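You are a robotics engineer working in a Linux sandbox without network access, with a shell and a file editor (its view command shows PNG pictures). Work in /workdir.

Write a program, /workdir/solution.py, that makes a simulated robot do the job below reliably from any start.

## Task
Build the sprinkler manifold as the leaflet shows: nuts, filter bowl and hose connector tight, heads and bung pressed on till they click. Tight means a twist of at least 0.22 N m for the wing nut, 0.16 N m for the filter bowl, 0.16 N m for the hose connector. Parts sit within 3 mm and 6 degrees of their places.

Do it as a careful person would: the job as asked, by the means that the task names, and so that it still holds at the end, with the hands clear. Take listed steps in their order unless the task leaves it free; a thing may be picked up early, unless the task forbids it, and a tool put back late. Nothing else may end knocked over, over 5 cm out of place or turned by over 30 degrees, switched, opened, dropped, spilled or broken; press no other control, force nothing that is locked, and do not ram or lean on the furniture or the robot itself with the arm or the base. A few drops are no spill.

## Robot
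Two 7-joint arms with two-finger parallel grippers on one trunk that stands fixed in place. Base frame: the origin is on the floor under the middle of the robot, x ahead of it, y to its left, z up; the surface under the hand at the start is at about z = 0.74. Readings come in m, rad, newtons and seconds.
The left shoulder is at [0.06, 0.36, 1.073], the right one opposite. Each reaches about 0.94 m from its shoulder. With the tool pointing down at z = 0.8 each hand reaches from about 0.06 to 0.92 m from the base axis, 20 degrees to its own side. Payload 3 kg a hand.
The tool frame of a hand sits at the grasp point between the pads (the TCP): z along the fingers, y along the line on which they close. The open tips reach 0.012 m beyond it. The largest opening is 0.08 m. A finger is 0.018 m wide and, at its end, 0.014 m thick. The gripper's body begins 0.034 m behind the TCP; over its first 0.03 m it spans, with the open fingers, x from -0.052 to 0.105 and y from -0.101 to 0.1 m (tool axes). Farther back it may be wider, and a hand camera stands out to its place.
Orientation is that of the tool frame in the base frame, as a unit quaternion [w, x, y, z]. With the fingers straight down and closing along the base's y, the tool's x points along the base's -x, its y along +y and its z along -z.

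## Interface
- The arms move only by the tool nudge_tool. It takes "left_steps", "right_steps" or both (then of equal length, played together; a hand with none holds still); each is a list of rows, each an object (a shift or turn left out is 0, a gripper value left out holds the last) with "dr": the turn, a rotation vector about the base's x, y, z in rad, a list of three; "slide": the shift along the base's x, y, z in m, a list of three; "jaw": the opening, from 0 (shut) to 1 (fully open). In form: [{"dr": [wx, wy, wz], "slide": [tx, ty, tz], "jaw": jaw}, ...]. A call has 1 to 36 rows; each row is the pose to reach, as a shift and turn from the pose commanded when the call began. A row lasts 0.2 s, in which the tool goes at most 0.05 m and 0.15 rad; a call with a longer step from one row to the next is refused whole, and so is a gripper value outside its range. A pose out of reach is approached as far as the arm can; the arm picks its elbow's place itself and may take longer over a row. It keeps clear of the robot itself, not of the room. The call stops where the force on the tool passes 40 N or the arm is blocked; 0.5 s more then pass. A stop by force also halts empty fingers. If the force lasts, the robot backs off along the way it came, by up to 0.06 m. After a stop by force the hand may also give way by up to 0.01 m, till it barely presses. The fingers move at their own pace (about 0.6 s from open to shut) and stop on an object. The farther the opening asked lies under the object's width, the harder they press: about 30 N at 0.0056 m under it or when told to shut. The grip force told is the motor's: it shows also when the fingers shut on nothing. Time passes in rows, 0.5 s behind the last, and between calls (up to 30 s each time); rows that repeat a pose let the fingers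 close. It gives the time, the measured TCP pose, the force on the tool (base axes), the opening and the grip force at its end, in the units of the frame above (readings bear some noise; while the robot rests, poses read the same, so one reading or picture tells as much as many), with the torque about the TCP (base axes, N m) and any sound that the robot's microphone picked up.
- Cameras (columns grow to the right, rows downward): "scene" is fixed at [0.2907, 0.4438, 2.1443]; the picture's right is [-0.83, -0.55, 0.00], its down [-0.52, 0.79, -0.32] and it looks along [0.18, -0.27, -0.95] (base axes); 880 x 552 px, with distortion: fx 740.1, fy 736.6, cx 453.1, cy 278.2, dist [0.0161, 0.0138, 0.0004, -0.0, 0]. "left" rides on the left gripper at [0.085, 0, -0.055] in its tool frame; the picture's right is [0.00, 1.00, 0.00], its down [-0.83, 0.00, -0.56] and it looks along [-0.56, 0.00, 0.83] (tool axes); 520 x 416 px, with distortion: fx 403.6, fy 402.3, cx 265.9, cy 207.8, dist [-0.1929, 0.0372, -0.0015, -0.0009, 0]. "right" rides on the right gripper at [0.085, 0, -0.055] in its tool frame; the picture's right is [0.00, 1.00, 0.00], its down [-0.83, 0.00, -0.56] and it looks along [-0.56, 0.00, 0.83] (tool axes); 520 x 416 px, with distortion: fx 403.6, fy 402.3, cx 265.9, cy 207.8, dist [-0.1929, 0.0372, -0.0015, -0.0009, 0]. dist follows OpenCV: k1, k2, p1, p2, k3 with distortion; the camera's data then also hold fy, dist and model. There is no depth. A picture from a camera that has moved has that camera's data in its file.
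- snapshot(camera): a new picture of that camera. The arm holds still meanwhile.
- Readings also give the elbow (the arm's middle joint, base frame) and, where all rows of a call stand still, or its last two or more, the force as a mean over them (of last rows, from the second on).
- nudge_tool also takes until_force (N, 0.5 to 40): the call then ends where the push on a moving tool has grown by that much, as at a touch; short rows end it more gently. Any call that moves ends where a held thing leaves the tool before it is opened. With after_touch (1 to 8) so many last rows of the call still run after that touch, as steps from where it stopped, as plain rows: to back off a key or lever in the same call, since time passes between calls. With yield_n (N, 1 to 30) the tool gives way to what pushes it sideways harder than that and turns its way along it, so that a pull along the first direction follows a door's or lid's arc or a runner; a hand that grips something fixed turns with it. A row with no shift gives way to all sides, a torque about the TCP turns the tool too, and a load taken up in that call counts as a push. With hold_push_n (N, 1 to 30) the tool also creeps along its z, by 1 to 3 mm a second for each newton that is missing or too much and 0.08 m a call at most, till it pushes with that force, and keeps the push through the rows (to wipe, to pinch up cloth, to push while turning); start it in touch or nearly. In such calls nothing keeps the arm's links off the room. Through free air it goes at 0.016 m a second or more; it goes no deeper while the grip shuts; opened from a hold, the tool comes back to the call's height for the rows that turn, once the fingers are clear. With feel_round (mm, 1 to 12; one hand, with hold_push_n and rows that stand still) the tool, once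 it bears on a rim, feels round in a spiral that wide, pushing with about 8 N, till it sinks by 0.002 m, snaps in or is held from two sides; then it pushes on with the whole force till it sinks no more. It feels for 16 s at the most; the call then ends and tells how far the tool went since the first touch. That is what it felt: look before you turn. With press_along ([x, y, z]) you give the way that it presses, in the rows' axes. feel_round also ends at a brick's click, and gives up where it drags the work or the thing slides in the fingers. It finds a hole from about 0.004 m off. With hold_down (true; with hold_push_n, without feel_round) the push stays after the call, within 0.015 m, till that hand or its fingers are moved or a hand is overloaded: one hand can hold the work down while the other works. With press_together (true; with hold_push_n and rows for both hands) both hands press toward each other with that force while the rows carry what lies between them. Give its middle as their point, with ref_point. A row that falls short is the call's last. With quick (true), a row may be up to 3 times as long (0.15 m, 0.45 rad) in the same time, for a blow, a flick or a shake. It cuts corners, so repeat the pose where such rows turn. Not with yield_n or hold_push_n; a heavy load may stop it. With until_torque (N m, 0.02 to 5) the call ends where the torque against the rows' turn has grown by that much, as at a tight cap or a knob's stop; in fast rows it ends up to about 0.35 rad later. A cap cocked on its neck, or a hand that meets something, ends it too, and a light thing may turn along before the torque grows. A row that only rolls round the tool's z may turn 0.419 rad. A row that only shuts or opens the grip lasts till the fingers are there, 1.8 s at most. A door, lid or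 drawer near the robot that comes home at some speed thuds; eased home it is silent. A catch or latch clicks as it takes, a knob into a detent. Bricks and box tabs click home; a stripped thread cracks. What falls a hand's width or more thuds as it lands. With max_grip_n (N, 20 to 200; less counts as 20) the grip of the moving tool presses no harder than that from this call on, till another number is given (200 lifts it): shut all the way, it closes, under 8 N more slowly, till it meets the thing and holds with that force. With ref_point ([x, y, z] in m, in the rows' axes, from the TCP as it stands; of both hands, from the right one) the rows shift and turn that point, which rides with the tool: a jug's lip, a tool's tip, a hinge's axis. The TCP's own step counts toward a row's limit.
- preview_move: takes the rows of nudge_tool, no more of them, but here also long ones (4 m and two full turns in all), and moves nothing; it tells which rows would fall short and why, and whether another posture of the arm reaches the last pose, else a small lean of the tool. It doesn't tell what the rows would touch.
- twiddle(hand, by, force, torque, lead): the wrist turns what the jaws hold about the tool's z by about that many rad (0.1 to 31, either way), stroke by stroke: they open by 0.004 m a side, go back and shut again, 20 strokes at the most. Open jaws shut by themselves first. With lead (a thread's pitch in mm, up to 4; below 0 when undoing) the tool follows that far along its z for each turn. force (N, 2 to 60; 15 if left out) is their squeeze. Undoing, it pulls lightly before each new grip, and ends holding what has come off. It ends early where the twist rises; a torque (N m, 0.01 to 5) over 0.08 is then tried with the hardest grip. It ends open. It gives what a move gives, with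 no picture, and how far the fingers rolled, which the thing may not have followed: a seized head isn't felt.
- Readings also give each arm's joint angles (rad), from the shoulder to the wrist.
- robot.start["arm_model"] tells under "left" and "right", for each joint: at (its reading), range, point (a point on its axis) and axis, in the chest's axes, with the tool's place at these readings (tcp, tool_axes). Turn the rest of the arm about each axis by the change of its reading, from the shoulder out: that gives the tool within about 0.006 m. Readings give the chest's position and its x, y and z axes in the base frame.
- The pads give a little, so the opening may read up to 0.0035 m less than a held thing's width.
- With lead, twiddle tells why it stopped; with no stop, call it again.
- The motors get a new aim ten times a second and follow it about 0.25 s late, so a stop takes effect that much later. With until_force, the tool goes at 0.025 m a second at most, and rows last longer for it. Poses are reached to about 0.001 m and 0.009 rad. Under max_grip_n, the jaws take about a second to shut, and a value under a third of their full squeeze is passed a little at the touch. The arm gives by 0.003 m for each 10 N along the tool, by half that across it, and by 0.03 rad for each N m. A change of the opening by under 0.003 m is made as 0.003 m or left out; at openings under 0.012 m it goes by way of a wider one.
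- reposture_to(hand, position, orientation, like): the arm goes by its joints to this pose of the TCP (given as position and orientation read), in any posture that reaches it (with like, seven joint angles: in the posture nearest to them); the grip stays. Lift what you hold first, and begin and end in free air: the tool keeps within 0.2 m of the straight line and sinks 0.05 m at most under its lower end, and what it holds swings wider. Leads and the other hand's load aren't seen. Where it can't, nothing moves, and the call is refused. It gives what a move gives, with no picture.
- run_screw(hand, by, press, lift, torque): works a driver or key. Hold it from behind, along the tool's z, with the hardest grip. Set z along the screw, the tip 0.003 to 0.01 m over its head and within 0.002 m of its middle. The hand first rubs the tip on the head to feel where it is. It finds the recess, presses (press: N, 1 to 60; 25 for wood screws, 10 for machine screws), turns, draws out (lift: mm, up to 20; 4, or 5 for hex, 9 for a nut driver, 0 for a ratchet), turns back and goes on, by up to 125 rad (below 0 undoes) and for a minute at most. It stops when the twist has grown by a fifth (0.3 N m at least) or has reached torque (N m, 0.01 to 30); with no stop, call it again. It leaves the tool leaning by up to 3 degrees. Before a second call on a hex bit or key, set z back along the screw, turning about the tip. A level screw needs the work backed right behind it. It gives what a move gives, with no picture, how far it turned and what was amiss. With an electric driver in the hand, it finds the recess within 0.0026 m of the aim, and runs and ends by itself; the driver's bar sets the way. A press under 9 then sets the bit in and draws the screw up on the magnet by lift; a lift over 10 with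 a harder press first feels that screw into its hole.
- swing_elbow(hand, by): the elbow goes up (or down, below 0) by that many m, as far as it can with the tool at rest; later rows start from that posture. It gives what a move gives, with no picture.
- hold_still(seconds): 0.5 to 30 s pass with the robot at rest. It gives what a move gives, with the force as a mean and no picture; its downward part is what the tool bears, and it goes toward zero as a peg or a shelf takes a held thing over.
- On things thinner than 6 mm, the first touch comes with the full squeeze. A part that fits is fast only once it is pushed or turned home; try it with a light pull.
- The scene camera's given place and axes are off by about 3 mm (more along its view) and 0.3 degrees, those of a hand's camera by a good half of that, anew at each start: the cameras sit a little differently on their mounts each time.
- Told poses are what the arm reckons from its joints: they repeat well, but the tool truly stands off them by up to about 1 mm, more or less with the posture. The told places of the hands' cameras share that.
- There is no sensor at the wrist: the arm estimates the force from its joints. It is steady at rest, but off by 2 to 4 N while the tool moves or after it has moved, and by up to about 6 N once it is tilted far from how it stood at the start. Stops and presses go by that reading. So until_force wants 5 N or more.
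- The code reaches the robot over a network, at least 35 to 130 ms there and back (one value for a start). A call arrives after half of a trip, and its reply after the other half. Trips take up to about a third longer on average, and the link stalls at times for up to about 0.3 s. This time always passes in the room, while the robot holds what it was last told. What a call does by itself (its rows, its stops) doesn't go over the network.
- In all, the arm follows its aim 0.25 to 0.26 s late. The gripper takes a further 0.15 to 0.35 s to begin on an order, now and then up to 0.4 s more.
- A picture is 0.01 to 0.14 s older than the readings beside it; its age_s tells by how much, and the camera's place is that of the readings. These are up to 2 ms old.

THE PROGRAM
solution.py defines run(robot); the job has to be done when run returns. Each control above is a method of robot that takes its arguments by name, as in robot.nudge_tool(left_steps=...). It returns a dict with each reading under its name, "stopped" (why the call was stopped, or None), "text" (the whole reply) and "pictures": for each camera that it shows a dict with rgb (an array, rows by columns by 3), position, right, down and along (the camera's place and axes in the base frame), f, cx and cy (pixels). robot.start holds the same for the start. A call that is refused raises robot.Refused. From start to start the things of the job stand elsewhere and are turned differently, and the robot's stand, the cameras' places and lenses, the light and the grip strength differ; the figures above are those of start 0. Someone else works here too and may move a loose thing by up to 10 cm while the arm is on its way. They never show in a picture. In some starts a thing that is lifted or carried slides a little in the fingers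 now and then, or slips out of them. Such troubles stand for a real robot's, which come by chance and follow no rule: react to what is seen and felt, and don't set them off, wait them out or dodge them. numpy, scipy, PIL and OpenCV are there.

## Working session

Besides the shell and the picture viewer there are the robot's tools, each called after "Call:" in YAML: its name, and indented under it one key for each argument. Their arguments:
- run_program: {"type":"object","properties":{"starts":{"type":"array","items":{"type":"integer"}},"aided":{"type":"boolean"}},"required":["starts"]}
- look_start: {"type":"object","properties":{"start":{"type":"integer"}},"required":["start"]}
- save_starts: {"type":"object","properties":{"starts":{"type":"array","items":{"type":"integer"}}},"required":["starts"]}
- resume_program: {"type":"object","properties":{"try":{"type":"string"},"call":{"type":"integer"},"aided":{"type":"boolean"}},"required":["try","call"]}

Start 0 reads:
t: 0.0
left_position: [0.5957, 0.2947, 1.1053]
left_orientation: [-0.001, 0.0, 1.0, 0.0]
left_force: [0.0, 0.0, 0.0]
left_ft_torque: [0.0, 0.0, 0.0]
left_opening: 0.0801
left_gripper_force: 0.1
left_joint angles: [0.072, -0.047, 0.049, 2.035, 0.003, 1.155, 0.119]
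left_elbow: [0.1268, 0.351, 1.393]
right_position: [0.6249, -0.1855, 1.1044]
right_orientation: [0.0, 0.0, 1.0, 0.0]
right_force: [0.0, 0.0, 0.0]
right_ft_torque: [0.0, 0.0, 0.0]
right_opening: 0.0801
right_gripper_force: 0.0
right_joint angles: [0.213, 0.108, 0.093, 1.845, -0.01, 1.189, 0.307]
right_elbow: [0.1722, -0.3281, 1.378]
chest position: [0.0001, -0.0, 1.073]
chest axes: [[1.0, -0.0002, 0.0], [0.0002, 1.0, 0.0], [0.0, 0.0, 1.0]]
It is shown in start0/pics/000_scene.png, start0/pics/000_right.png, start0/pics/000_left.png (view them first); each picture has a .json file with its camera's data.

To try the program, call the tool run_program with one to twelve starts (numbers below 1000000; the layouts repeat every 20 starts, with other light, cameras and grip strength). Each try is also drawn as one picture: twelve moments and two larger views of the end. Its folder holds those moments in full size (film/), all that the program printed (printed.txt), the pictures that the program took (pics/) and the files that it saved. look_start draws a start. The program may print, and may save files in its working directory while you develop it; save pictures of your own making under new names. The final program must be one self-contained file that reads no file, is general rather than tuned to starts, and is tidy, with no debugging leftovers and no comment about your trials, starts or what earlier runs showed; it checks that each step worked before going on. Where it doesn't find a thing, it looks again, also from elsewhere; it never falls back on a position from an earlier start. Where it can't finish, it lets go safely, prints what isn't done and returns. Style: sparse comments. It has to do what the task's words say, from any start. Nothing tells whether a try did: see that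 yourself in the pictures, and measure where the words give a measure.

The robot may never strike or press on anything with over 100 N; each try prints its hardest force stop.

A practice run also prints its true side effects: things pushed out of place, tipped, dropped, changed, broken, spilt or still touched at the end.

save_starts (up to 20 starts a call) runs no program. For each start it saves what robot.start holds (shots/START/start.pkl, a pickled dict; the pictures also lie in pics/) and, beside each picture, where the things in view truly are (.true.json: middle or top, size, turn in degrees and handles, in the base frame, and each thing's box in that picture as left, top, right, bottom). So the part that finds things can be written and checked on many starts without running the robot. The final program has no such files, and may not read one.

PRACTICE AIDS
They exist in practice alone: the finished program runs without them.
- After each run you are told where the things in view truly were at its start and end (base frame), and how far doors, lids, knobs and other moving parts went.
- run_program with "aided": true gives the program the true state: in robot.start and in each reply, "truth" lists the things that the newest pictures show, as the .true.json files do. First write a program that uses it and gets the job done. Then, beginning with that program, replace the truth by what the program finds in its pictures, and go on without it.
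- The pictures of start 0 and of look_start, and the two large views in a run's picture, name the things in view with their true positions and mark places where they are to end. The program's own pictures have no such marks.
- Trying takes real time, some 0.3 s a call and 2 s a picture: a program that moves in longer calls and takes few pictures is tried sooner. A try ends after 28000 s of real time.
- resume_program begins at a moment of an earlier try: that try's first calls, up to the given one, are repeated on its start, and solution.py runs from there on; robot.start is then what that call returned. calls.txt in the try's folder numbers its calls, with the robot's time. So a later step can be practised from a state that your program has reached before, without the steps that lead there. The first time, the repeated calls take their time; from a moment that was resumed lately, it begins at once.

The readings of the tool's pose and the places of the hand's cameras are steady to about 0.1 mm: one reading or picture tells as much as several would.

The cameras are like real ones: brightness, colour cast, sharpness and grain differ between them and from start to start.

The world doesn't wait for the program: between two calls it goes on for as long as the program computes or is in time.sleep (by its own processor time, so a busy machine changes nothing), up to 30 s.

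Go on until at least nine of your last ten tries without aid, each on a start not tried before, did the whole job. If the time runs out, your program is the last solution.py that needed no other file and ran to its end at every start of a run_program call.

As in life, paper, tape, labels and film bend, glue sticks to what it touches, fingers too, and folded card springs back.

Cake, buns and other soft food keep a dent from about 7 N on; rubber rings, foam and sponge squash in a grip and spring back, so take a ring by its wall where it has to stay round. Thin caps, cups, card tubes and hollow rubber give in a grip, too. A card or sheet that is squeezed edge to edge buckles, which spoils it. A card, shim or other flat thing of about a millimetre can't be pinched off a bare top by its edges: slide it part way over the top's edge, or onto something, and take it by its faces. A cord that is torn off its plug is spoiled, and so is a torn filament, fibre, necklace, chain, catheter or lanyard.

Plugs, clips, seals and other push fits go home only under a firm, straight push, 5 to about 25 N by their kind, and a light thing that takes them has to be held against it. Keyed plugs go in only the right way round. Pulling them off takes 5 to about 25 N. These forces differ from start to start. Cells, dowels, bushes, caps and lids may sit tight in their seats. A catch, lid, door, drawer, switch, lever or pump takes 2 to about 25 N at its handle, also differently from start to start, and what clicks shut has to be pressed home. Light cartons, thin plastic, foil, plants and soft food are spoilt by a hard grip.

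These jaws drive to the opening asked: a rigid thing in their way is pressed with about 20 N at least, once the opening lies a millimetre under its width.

```bash
cd /workdir; ls -laR . | head -50; cat start0/pics/*.json; nproc; free -g; python3 -c "import cv2, numpy, scipy; print(cv2.__version__, numpy.__version__, scipy.__version__)"; pip list 2>/dev/null
```

```text
.:
total 16
drwxr-xr-x  4 agent agent 4096 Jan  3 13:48 .
drwxr-xr-x 22 root  root  4096 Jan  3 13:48 ..
drwxr-xr-x  2 agent agent 4096 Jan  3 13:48 pics
drwxr-xr-x  3 agent agent 4096 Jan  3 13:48 start0

./pics:
total 8
drwxr-xr-x 2 agent agent 4096 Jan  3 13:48 .
drwxr-xr-x 4 agent agent 4096 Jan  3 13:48 ..

./start0:
total 12
drwxr-xr-x 3 agent agent 4096 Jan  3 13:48 .
drwxr-xr-x 4 agent agent 4096 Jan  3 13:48 ..
drwxr-xr-x 2 agent agent 4096 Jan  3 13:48 pics

./start0/pics:
total 1320
drwxr-xr-x 2 agent agent   4096 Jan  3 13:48 .
drwxr-xr-x 3 agent agent   4096 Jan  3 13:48 ..
-rw-r--r-- 1 agent agent    274 Jan  1  1970 000_left.json
-rw-r--r-- 1 agent agent 273906 Jan  1  1970 000_left.png
-rw-r--r-- 1 agent agent    277 Jan  1  1970 000_right.json
-rw-r--r-- 1 agent agent 328753 Jan  1  1970 000_right.png
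-rw-r--r-- 1 agent agent    274 Jan  1  1970 000_scene.json
-rw-r--r-- 1 agent agent 721023 Jan  1  1970 000_scene.png
{"position": [0.5111, 0.2941, 1.1614], "right": [0.0007, 1.0, 0.0002], "down": [0.828, -0.0007, 0.5607], "along": [0.5607, -0.0002, -0.828], "f": 403.6, "cx": 265.9, "cy": 207.8, "fy": 402.3, "dist": [-0.1929, 0.0372, -0.0015, -0.0009, 0], "model": "radial", "age_s": 0.025}{"position": [0.5398, -0.186, 1.1597], "right": [0.0006, 1.0, -0.0001], "down": [0.8272, -0.0004, 0.5619], "along": [0.5619, -0.0004, -0.8272], "f": 403.6, "cx": 265.9, "cy": 207.8, "fy": 402.3, "dist": [-0.1929, 0.0372, -0.0015, -0.0009, 0], "model": "radial", "age_s": 0.041}{"position": [0.2907, 0.4438, 2.1443], "right": [-0.8334, -0.5526, 0.0], "down": [-0.5238, 0.7899, -0.3189], "along": [0.1762, -0.2658, -0.9478], "f": 740.1, "cx": 453.1, "cy": 278.2, "fy": 736.6, "dist": [0.0161, 0.0138, 0.0004, -0.0, 0], "model": "radial", "age_s": 0.021}2
               total        used        free      shared  buff/cache   available
Mem:               3           0           3           0           0           3
Swap:              0           0           0
4.12.0 2.3.5 1.16.1
```

View /workdir/start0/pics/000_scene.png

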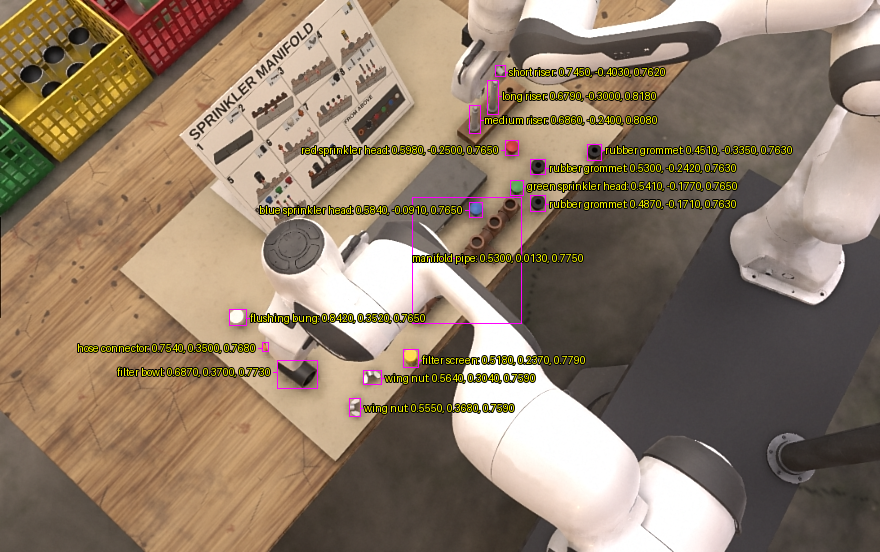

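View /workdir/start0/pics/000_right.png

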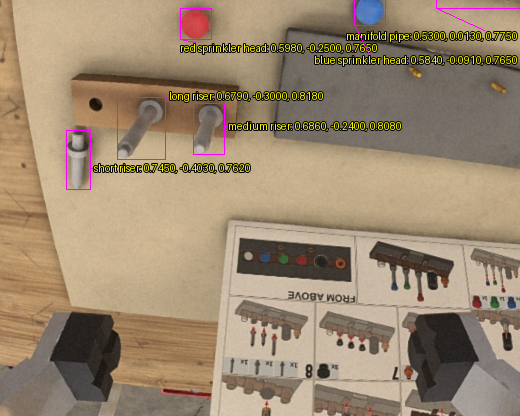

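View /workdir/start0/pics/000_left.png

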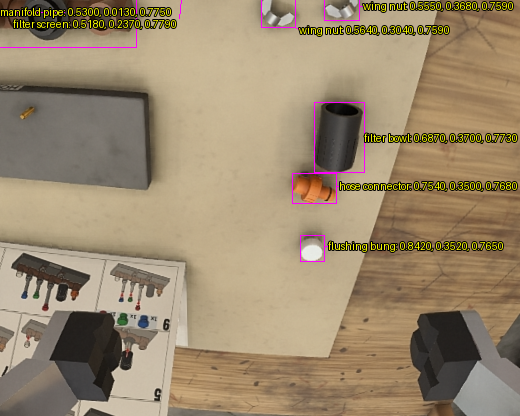

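Call:
save_starts:
  starts: [0,1,2,3,4,5,6,7,8,9,10,11,12,13,14,15,16,17,18,19]

```text
shots/0: start.pkl, pics/000_scene.true.json, pics/000_right.true.json, pics/000_left.true.json
shots/1: start.pkl, pics/000_scene.true.json, pics/000_right.true.json, pics/000_left.true.json
shots/2: start.pkl, pics/000_scene.true.json, pics/000_right.true.json, pics/000_left.true.json
shots/3: start.pkl, pics/000_scene.true.json, pics/000_right.true.json, pics/000_left.true.json
shots/4: start.pkl, pics/000_scene.true.json, pics/000_right.true.json, pics/000_left.true.json
shots/5: start.pkl, pics/000_scene.true.json, pics/000_right.true.json, pics/000_left.true.json
shots/6: start.pkl, pics/000_scene.true.json, pics/000_right.true.json, pics/000_left.true.json
shots/7: start.pkl, pics/000_scene.true.json, pics/000_right.true.json, pics/000_left.true.json
shots/8: start.pkl, pics/000_scene.true.json, pics/000_right.true.json, pics/000_left.true.json
shots/9: start.pkl, pics/000_scene.true.json, pics/000_right.true.json, pics/000_left.true.json
shots/10: start.pkl, pics/000_scene.true.json, pics/000_right.true.json, pics/000_left.true.json
shots/11: start.pkl, pics/000_scene.true.json, pics/000_right.true.json, pics/000_left.true.json
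shots/12: start.pkl, pics/000_scene.true.json, pics/000_right.true.json, pics/000_left.true.json
shots/13: start.pkl, pics/000_scene.true.json, pics/000_right.true.json, pics/000_left.true.json
shots/14: start.pkl, pics/000_scene.true.json, pics/000_right.true.json, pics/000_left.true.json
shots/15: start.pkl, pics/000_scene.true.json, pics/000_right.true.json, pics/000_left.true.json
shots/16: start.pkl, pics/000_scene.true.json, pics/000_right.true.json, pics/000_left.true.json
shots/17: start.pkl, pics/000_scene.true.json, pics/000_right.true.json, pics/000_left.true.json
shots/18: start.pkl, pics/000_scene.true.json, pics/000_right.true.json, pics/000_left.true.json
shots/19: start.pkl, pics/000_scene.true.json, pics/000_right.true.json, pics/000_left.true.json
```

```bash
cd /workdir; ls shots/0 shots/0/pics; cat shots/0/pics/000_scene.true.json; echo; python3 -c "
import pickle
d=pickle.load(open('shots/0/start.pkl','rb'))
for k,v in d.items():
    if k=='pictures':
        for c,p in v.items(): print(c,{a:(b if a!='rgb' else b.shape) for a,b in p.items()})
    else: print(k,':',v)
"
```

```text
shots/0:
pics
start.pkl

shots/0/pics:
000_left.json
000_left.png
000_left.true.json
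000_right.json
000_right.png
000_right.true.json
000_scene.json
000_scene.png
000_scene.true.json
{"time_s": 0.0, "things": [{"name": "manifold pipe", "centre": [0.53, 0.013, 0.775], "size": [0.312, 0.071, 0.046], "yaw": -96.0, "tilt": 0, "foot_top_z": [0.752, 0.798], "box": [412, 197, 521, 323]}, {"name": "rubber grommet", "centre": [0.487, -0.171, 0.763], "size": [0.029, 0.029, 0.023], "yaw": 161.0, "tilt": 0, "foot_top_z": [0.752, 0.775], "box": [530, 195, 545, 211]}, {"name": "long riser", "centre": [0.679, -0.3, 0.818], "size": [0.024, 0.024, 0.12], "yaw": -96.0, "tilt": 0, "foot_top_z": [0.758, 0.878], "box": [487, 80, 498, 114]}, {"name": "rubber grommet", "centre": [0.53, -0.242, 0.763], "size": [0.029, 0.029, 0.023], "yaw": -159.0, "tilt": 0, "foot_top_z": [0.752, 0.775], "box": [530, 159, 545, 174]}, {"name": "short riser", "centre": [0.745, -0.403, 0.762], "size": [0.024, 0.024, 0.08], "yaw": 50.0, "tilt": 96, "foot_top_z": [0.743, 0.781], "box": [495, 65, 505, 76]}, {"name": "rubber grommet", "centre": [0.451, -0.335, 0.763], "size": [0.029, 0.029, 0.023], "yaw": -150.0, "tilt": 0, "foot_top_z": [0.752, 0.775], "box": [587, 144, 601, 160]}, {"name": "medium riser", "centre": [0.686, -0.24, 0.808], "size": [0.024, 0.024, 0.1], "yaw": -96.0, "tilt": 0, "foot_top_z": [0.758, 0.858], "box": [469, 105, 480, 133]}, {"name": "filter screen", "centre": [0.518, 0.237, 0.779], "size": [0.024, 0.024, 0.054], "yaw": 4.0, "tilt": 0, "foot_top_z": [0.752, 0.806], "box": [403, 349, 418, 367]}, {"name": "wing nut", "centre": [0.564, 0.304, 0.759], "size": [0.034, 0.015, 0.019], "yaw": -125.0, "tilt": 90, "foot_top_z": [0.752, 0.767], "box": [363, 370, 381, 384]}, {"name": "wing nut", "centre": [0.555, 0.368, 0.759], "size": [0.034, 0.015, 0.019], "yaw": -53.0, "tilt": 90, "foot_top_z":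 [0.752, 0.767], "box": [349, 398, 360, 416]}, {"name": "red sprinkler head", "centre": [0.598, -0.25, 0.765], "size": [0.026, 0.026, 0.026], "yaw": -165.0, "tilt": 0, "foot_top_z": [0.752, 0.778], "box": [505, 140, 518, 155]}, {"name": "green sprinkler head", "centre": [0.541, -0.177, 0.765], "size": [0.026, 0.026, 0.026], "yaw": 154.0, "tilt": 0, "foot_top_z": [0.752, 0.778], "box": [510, 180, 523, 195]}, {"name": "blue sprinkler head", "centre": [0.584, -0.091, 0.765], "size": [0.026, 0.026, 0.026], "yaw": -14.0, "tilt": 0, "foot_top_z": [0.752, 0.778], "box": [469, 202, 482, 217]}, {"name": "filter bowl", "centre": [0.687, 0.37, 0.773], "size": [0.043, 0.043, 0.064], "yaw": -179.0, "tilt": 90, "foot_top_z": [0.752, 0.795], "box": [277, 360, 317, 388]}, {"name": "hose connector", "centre": [0.754, 0.35, 0.768], "size": [0.032, 0.032, 0.048], "yaw": 78.0, "tilt": 90, "foot_top_z": [0.752, 0.784], "box": [262, 342, 268, 351]}, {"name": "flushing bung", "centre": [0.842, 0.352, 0.765], "size": [0.029, 0.029, 0.026], "yaw": 54.0, "tilt": 0, "foot_top_z": [0.752, 0.778], "box": [229, 309, 246, 325]}]}
stopped : None
text : t: 0.0
left_position: [0.5957, 0.2947, 1.1053]
left_orientation: [-0.001, 0.0, 1.0, 0.0]
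left_force: [0.0, 0.0, 0.0]
left_ft_torque: [0.0, 0.0, 0.0]
left_opening: 0.0801
left_gripper_force: 0.1
left_joint angles: [0.072, -0.047, 0.049, 2.035, 0.003, 1.155, 0.119]
left_elbow: [0.1268, 0.351, 1.393]
right_position: [0.6249, -0.1855, 1.1044]
right_orientation: [0.0, 0.0, 1.0, 0.0]
right_force: [0.0, 0.0, 0.0]
right_ft_torque: [0.0, 0.0, 0.0]
right_opening: 0.0801
right_gripper_force: 0.0
right_joint angles: [0.213, 0.108, 0.093, 1.845, -0.01, 1.189, 0.307]
right_elbow: [0.1722, -0.3281, 1.378]
chest position: [0.0001, -0.0, 1.073]
chest axes: [[1.0, -0.0002, 0.0], [0.0002, 1.0, 0.0], [0.0, 0.0, 1.0]]
t : 0.0
left_position : [0.5957, 0.2947, 1.1053]
left_orientation : [-0.001, 0.0, 1.0, 0.0]
left_force : [0.0, 0.0, 0.0]
left_ft_torque : [0.0, 0.0, 0.0]
left_opening : 0.0801
left_gripper_force : 0.1
left_joint angles : [0.072, -0.047, 0.049, 2.035, 0.003, 1.155, 0.119]
left_elbow : [0.1268, 0.351, 1.393]
right_position : [0.6249, -0.1855, 1.1044]
right_orientation : [0.0, 0.0, 1.0, 0.0]
right_force : [0.0, 0.0, 0.0]
right_ft_torque : [0.0, 0.0, 0.0]
right_opening : 0.0801
right_gripper_force : 0.0
right_joint angles : [0.213, 0.108, 0.093, 1.845, -0.01, 1.189, 0.307]
right_elbow : [0.1722, -0.3281, 1.378]
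chest position : [0.0001, -0.0, 1.073]
chest axes : [[1.0, -0.0002, 0.0], [0.0002, 1.0, 0.0], [0.0, 0.0, 1.0]]
scene {'position': array([0.2907, 0.4438, 2.1443]), 'right': array([-0.8334, -0.5526,  0.    ]), 'down': array([-0.5238,  0.7899, -0.3189]), 'along': array([ 0.1762, -0.2658, -0.9478]), 'f': 740.1, 'cx': 453.1, 'cy': 278.2, 'fy': 736.6, 'dist': array([ 0.0161,  0.0138,  0.0004, -0.    ,  0.    ]), 'model': 'radial', 'age_s': 0.021, 'rgb': (552, 880, 3)}
right {'position': array([ 0.5398, -0.186 ,  1.1597]), 'right': array([ 6.e-04,  1.e+00, -1.e-04]), 'down': array([ 8.272e-01, -4.000e-04,  5.619e-01]), 'along': array([ 5.619e-01, -4.000e-04, -8.272e-01]), 'f': 403.6, 'cx': 265.9, 'cy': 207.8, 'fy': 402.3, 'dist': array([-0.1929,  0.0372, -0.0015, -0.0009,  0.    ]), 'model': 'radial', 'age_s': 0.041, 'rgb': (416, 520, 3)}
left {'position': array([0.5111, 0.2941, 1.1614]), 'right': array([7.e-04, 1.e+00, 2.e-04]), 'down': array([ 8.280e-01, -7.000e-04,  5.607e-01]), 'along': array([ 5.607e-01, -2.000e-04, -8.280e-01]), 'f': 403.6, 'cx': 265.9, 'cy': 207.8, 'fy': 402.3, 'dist': array([-0.1929,  0.0372, -0.0015, -0.0009,  0.    ]), 'model': 'radial', 'age_s': 0.025, 'rgb': (416, 520, 3)}
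arm_model : {'left': {'at': [0.07173, -0.04765, 0.04852, 2.0354, 0.00262, 1.15523, 0.11903], 'range': [[-2.86234, 2.86234], [-1.72788, 1.72788], [-2.86234, 2.86234], [0.10472, 3.03687], [-2.86234, 2.86234], [-0.57596, 3.12414], [-3.64774, 2.07694]], 'point': [[0.06, 0.36, 0.0], [0.06, 0.36, 0.0], [0.045, 0.3611, 0.3156], [0.1268, 0.3512, 0.3196], [0.5085, 0.3053, 0.2395], [0.5085, 0.3053, 0.2395], [0.5958, 0.2948, 0.1323]], 'axis': [[0.0, 0.0, -1.0], [0.0717, 0.9974, 0.0], [0.0475, -0.0034, -0.9989], [0.1199, 0.9928, 0.0023], [-0.9078, 0.1087, 0.4051], [0.1189, 0.9929, -0.0001], [0.0015, 0.0, 1.0]], 'slides': [False, False, False, False, False, False, False], 'tcp': [0.5956, 0.2948, 0.0323], 'tool_axes': [[-1.0, 0.0002, 0.0015], [0.0002, 1.0, 0.0], [-0.0015, 0.0, -1.0]]}, 'right': {'at': [0.21223, 0.10838, 0.09163, 1.84551, -0.01047, 1.18787, 0.30718], 'range': [[-2.86234, 2.86234], [-1.72788, 1.72788], [-2.86234, 2.86234], [0.10472, 3.03687], [-2.86234, 2.86234], [-0.57596, 3.12414], [-3.64774, 2.07694]], 'point': [[0.06, -0.36, 0.0], [0.06, -0.36, 0.0], [0.0934, -0.3528, 0.3141], [0.1717, -0.3282, 0.3053], [0.5408, -0.2119, 0.2384], [0.5408, -0.2119, 0.2384], [0.6247, -0.1853, 0.1314]], 'axis': [[0.0, 0.0, 1.0], [-0.2107, 0.9775, 0.0], [0.1057, 0.0228, 0.9941], [-0.2988, 0.9543, 0.0099], [0.8842, 0.2807, -0.3734], [-0.3026, 0.9531, 0.0002], [0.0003, 0.0003, -1.0]], 'slides': [False, False, False, False, False, False, False], 'tcp': [0.6247, -0.1852, 0.0314], 'tool_axes': [[-1.0, -0.0001, -0.0003], [-0.0001, 1.0, 0.0003], [0.0003, 0.0003, -1.0]]}}
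```

View /workdir/shots/0/pics/000_scene.png

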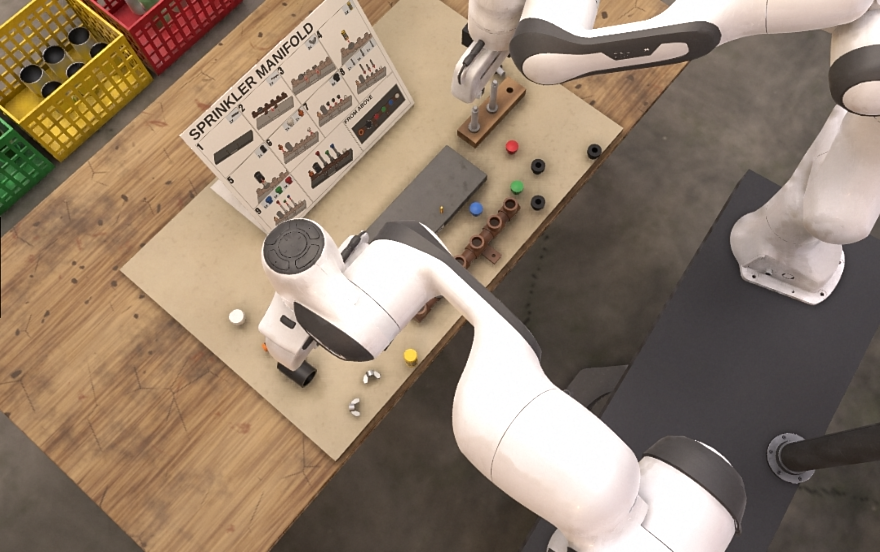

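```bash
cd /workdir; mkdir -p v; cat > mont.py <<'E'
import cv2, numpy as np, sys
def mont(files,out,cols,scale=1.0,labels=None):
    ims=[cv2.imread(f) if isinstance(f,str) else f for f in files]
    ims=[cv2.resize(i,None,fx=scale,fy=scale,interpolation=cv2.INTER_AREA if scale<1 else cv2.INTER_CUBIC) for i in ims]
    h=max(i.shape[0] for i in ims); w=max(i.shape[1] for i in ims)
    rows=(len(ims)+cols-1)//cols
    M=np.zeros((rows*h,cols*w,3),np.uint8)
    for k,i in enumerate(ims):
        r,c=divmod(k,cols); M[r*h:r*h+i.shape[0],c*w:c*w+i.shape[1]]=i
        if labels: cv2.putText(M,str(labels[k]),(c*w+4,r*h+16),0,0.55,(0,255,255),2)
    cv2.imwrite(out,M)
E
python3 -c "
from mont import *
for j in range(0,20,4):
    mont([f'shots/{i}/pics/000_scene.png' for i in range(j,j+4)],f'v/sc{j}.png',2,1.0,list(range(j,j+4)))
import json
for i in range(20):
    T={}
    print('start',i)
    seen=set()
    for c in ['scene','left','right']:
        for t in json.load(open(f'shots/{i}/pics/000_{c}.true.json'))['things']:
            k=(t['name'],tuple(t['centre']))
            if k in seen: continue
            seen.add(k)
            T[k]=t
    print('  '+'; '.join(f\"{t['name'].replace(' sprinkler','').replace('rubber ','')} {t['centre'][0]:.2f},{t['centre'][1]:.2f} y{t['yaw']:.0f} t{t['tilt']}\" if t['tilt'] or 'pipe' in t['name'] else f\"{t['name'].replace(' sprinkler','').replace('rubber ','')} {t['centre'][0]:.2f},{t['centre'][1]:.2f}\" for k,t in sorted(T.items())))
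    print('  foot',min(t['foot_top_z'][0] for t in T.values() if 'pipe' in t['name']))
"
```

```text
start 0
  blue head 0.58,-0.09; filter bowl 0.69,0.37 y-179 t90; filter screen 0.52,0.24; flushing bung 0.84,0.35; green head 0.54,-0.18; hose connector 0.75,0.35 y78 t90; long riser 0.68,-0.30; manifold pipe 0.53,0.01 y-96 t0; medium riser 0.69,-0.24; red head 0.60,-0.25; grommet 0.45,-0.34; grommet 0.49,-0.17; grommet 0.53,-0.24; short riser 0.74,-0.40 y50 t96; wing nut 0.56,0.37 y-53 t90; wing nut 0.56,0.30 y-125 t90
  foot 0.752
start 1
  blue head 0.57,-0.29; filter bowl 0.81,0.36 y-37 t90; filter screen 0.70,0.37; flushing bung 0.63,0.25; green head 0.57,-0.23; hose connector 0.79,0.30 y-2 t90; long riser 0.79,-0.25; manifold pipe 0.64,0.06 y-95 t0; medium riser 0.80,-0.19; red head 0.57,-0.16; grommet 0.59,-0.36; grommet 0.64,-0.31; grommet 0.72,-0.34; short riser 0.65,-0.36; wing nut 0.71,0.32 y70 t90; wing nut 0.85,0.43 y63 t90
  foot 0.752
start 2
  blue head 0.60,-0.12; filter bowl 0.73,0.50 y41 t90; filter screen 0.44,0.31; flushing bung 0.54,0.47; green head 0.55,-0.27; hose connector 0.62,0.37 y-128 t90; long riser 0.70,-0.17; manifold pipe 0.48,0.06 y93 t0; medium riser 0.70,-0.12; red head 0.62,-0.32; grommet 0.50,-0.32; grommet 0.56,-0.08; grommet 0.70,-0.30; short riser 0.65,-0.17; wing nut 0.55,0.09 y-51 t90; wing nut 0.55,0.38 y-63 t90
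  foot 0.752
start 3
  blue head 0.70,-0.44; filter bowl 0.70,0.40 y-138 t90; filter screen 0.60,0.32; flushing bung 0.54,0.20; green head 0.42,-0.36; hose connector 0.53,0.36 y47 t90; long riser 0.66,-0.31; manifold pipe 0.50,0.00 y-95 t0; medium riser 0.66,-0.25; red head 0.59,-0.38; grommet 0.43,-0.28; grommet 0.45,-0.40; grommet 0.52,-0.45; short riser 0.61,-0.33; wing nut 0.48,0.30 y69 t90; wing nut 0.57,0.24 y-169 t90
  foot 0.752
start 4
  blue head 0.86,-0.29; filter bowl 0.90,0.51 y-34 t90; filter screen 0.61,0.40; flushing bung 0.71,0.47; green head 0.74,-0.22; hose connector 0.66,0.48 y-2 t90; long riser 0.83,-0.17; manifold pipe 0.65,0.12 y-89 t0; medium riser 0.83,-0.12; red head 0.63,-0.13; grommet 0.66,-0.22; grommet 0.68,-0.32; grommet 0.72,-0.11; short riser 0.78,-0.09; wing nut 0.62,0.35 y-15 t90; wing nut 0.80,0.52 y-68 t90
  foot 0.752
start 5
  blue head 0.52,-0.42; filter bowl 0.72,0.22 y-13 t90; filter screen 0.55,0.34; flushing bung 0.73,0.39; green head 0.56,-0.20; hose connector 0.65,0.37 y-1 t90; long riser 0.72,-0.31; manifold pipe 0.54,0.04 y84 t0; medium riser 0.72,-0.25; red head 0.71,-0.55 y-11 t75; grommet 0.51,-0.36; grommet 0.60,-0.31; grommet 0.60,-0.43; short riser 0.65,-0.42; wing nut 0.56,0.28 y166 t90; wing nut 0.59,0.41 y42 t90
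  foot 0.752
start 6
  blue head 0.62,-0.27; filter bowl 0.67,0.44 y-37 t90; filter screen 0.66,0.28; flushing bung 0.63,0.32; green head 0.72,-0.37; hose connector 0.61,0.43 y-109 t90; long riser 0.77,-0.25; manifold pipe 0.61,0.06 y-93 t0; medium riser 0.78,-0.19; red head 0.66,-0.14; riser block 0.77,-0.25; grommet 0.55,-0.21; grommet 0.60,-0.37; grommet 0.60,-0.20; short riser 0.82,-0.33; wing nut 0.79,0.32 y-114 t90
  foot 0.752
start 7
  blue head 0.64,-0.14; filter bowl 0.66,0.40 y2 t90; filter screen 0.74,0.35; flushing bung 0.57,0.25; green head 0.71,-0.35; hose connector 0.78,0.42 y0 t90; long riser 0.77,-0.24; manifold pipe 0.59,0.05 y-90 t0; medium riser 0.77,-0.18; red head 0.54,-0.14; grommet 0.57,-0.25; grommet 0.64,-0.35; grommet 0.71,-0.24; short riser 0.56,-0.37; wing nut 0.57,0.40 y-84 t90; wing nut 0.57,0.45 y-30 t90
  foot 0.752
start 8
  blue head 0.50,-0.40; filter bowl 0.80,0.40 y95 t90; filter screen 0.53,0.31; flushing bung 0.55,0.41; green head 0.67,-0.41; hose connector 0.63,0.44 y-149 t90; long riser 0.71,-0.27; manifold pipe 0.55,0.04 y-94 t0; medium riser 0.71,-0.21; red head 0.49,-0.21; grommet 0.53,-0.17; grommet 0.62,-0.41; grommet 0.63,-0.26; short riser 0.47,-0.32; wing nut 0.72,0.37 y-43 t90; wing nut 0.73,0.30 y-95 t90
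  foot 0.752
start 9
  blue head 0.73,-0.24; filter bowl 0.61,0.20 y27 t90; filter screen 0.57,0.27; flushing bung 0.61,0.35; green head 0.63,-0.39; hose connector 0.75,0.39 y118 t90; long riser 0.82,-0.31; manifold pipe 0.63,-0.02 y-88 t0; medium riser 0.82,-0.25; red head 0.86,-0.51 y75 t180; grommet 0.60,-0.45; grommet 0.61,-0.22; grommet 0.78,-0.48 y-32 t79; short riser 0.74,-0.41; wing nut 0.72,0.26 y5 t90; wing nut 0.77,0.25 y-23 t90
  foot 0.752
start 10
  blue head 0.68,-0.43; filter bowl 0.71,0.25 y28 t90; filter screen 0.61,0.36; flushing bung 0.72,0.33; green head 0.48,-0.32; hose connector 0.61,0.27 y121 t90; long riser 0.69,-0.29; manifold pipe 0.54,0.02 y-96 t0; medium riser 0.69,-0.23; red head 0.48,-0.39; grommet 0.56,-0.34; grommet 0.61,-0.27; grommet 0.62,-0.32; short riser 0.58,-0.20; wing nut 0.54,0.39 y-176 t90; wing nut 0.73,0.39 y41 t90
  foot 0.752
start 11
  blue head 0.65,-0.41; filter bowl 0.77,0.30 y-93 t90; filter screen 0.60,0.31; flushing bung 0.62,0.25; green head 0.71,-0.09; hose connector 0.62,0.38 y-178 t90; long riser 0.83,-0.28; manifold pipe 0.65,0.01 y-90 t0; medium riser 0.83,-0.22; red head 0.78,-0.35; grommet 0.61,-0.25; grommet 0.66,-0.22; grommet 0.74,-0.20; short riser 0.88,-0.42; wing nut 0.70,0.21 y64 t90; wing nut 0.71,0.37 y-36 t90
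  foot 0.752
start 12
  blue head 0.74,-0.36; filter bowl 0.91,0.37 y-127 t90; filter screen 0.67,0.27; flushing bung 0.77,0.35; green head 0.67,-0.42; hose connector 0.78,0.26 y-5 t90; long riser 0.83,-0.30; manifold pipe 0.64,0.04 y99 t0; medium riser 0.83,-0.24; red head 0.91,-0.39; grommet 0.63,-0.20; grommet 0.72,-0.26; grommet 0.81,-0.45; short riser 0.80,-0.31; wing nut 0.66,0.34 y12 t90; wing nut 0.84,0.40 y-122 t90
  foot 0.752
start 13
  blue head 0.73,-0.12; filter bowl 0.70,0.39 y-5 t90; filter screen 0.62,0.48; flushing bung 0.74,0.46; green head 0.62,-0.27; hose connector 0.68,0.32 y5 t90; long riser 0.81,-0.20; manifold pipe 0.62,0.13 y-87 t0; medium riser 0.80,-0.14; red head 0.65,-0.10; grommet 0.67,-0.36; grommet 0.70,-0.23; grommet 0.70,-0.29; short riser 0.79,-0.10; wing nut 0.58,0.45 y-5 t90; wing nut 0.76,0.29 y-172 t90
  foot 0.752
start 14
  blue head 0.61,-0.16; filter bowl 0.65,0.27 y179 t90; filter screen 0.62,0.34; flushing bung 0.88,0.41; green head 0.68,-0.19; hose connector 0.81,0.29 y168 t90; long riser 0.83,-0.25; manifold pipe 0.65,0.04 y87 t0; medium riser 0.83,-0.19; red head 0.69,-0.26; grommet 0.60,-0.33; grommet 0.66,-0.38; grommet 0.66,-0.32; short riser 0.88,-0.38; wing nut 0.66,0.43 y-3 t90; wing nut 0.70,0.25 y-79 t90
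  foot 0.752
start 15
  blue head 0.61,-0.26; filter bowl 0.78,0.48 y19 t90; filter screen 0.72,0.49; flushing bung 0.67,0.52; green head 0.78,-0.09; hose connector 0.79,0.36 y-41 t90; long riser 0.83,-0.18; manifold pipe 0.65,0.11 y-90 t0; medium riser 0.83,-0.12; red head 0.92,-0.27; grommet 0.62,-0.31; grommet 0.77,-0.31; grommet 0.84,-0.30; short riser 0.60,-0.16; wing nut 0.65,0.47 y-55 t90; wing nut 0.72,0.14 y-97 t90
  foot 0.752
start 16
  blue head 0.80,-0.21; filter bowl 0.47,0.51 y-44 t90; filter screen 0.72,0.54; flushing bung 0.51,0.41; green head 0.76,-0.26; hose connector 0.67,0.39 y138 t90; long riser 0.72,-0.13; manifold pipe 0.52,0.15 y-86 t0; medium riser 0.72,-0.07; mounting slab 0.67,0.16; red head 0.64,-0.23; riser block 0.72,-0.13; grommet 0.61,-0.06; grommet 0.68,-0.28; wing nut 0.59,0.40 y150 t90; wing nut 0.67,0.58 y37 t90
  foot 0.752
start 17
  blue head 0.69,-0.39; filter bowl 0.85,0.32 y7 t90; filter screen 0.81,0.12; flushing bung 0.66,0.25; green head 0.76,-0.52; hose connector 0.78,0.33 y-45 t90; long riser 0.82,-0.38; manifold pipe 0.67,-0.07 y-95 t0; medium riser 0.83,-0.32; red head 0.62,-0.52; grommet 0.65,-0.36; grommet 0.70,-0.28; grommet 0.75,-0.36; short riser 0.86,-0.50; wing nut 0.67,0.16 y123 t90; wing nut 0.72,0.14 y-65 t90
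  foot 0.752
start 18
  blue head 0.57,-0.34; filter bowl 0.58,0.44 y14 t90; filter screen 0.72,0.42; flushing bung 0.80,0.51; green head 0.84,-0.26; hose connector 0.71,0.49 y-168 t90; long riser 0.77,-0.18; manifold pipe 0.57,0.13 y96 t0; medium riser 0.77,-0.12; red head 0.80,-0.33; grommet 0.55,-0.19; grommet 0.62,-0.15; grommet 0.69,-0.12; short riser 0.78,-0.28; wing nut 0.55,0.35 y-178 t90; wing nut 0.71,0.34 y-98 t90
  foot 0.752
start 19
  blue head 0.49,-0.19; filter bowl 0.62,0.33 y-143 t90; filter screen 0.48,0.36; flushing bung 0.53,0.25; green head 0.50,-0.35; hose connector 0.62,0.42 y86 t90; long riser 0.71,-0.26; manifold pipe 0.52,0.04 y-89 t0; medium riser 0.71,-0.20; red head 0.73,-0.38; grommet 0.55,-0.17; grommet 0.56,-0.37; grommet 0.64,-0.33; short riser 0.65,-0.24; wing nut 0.49,0.30 y164 t90; wing nut 0.73,0.44 y17 t90
  foot 0.752
```

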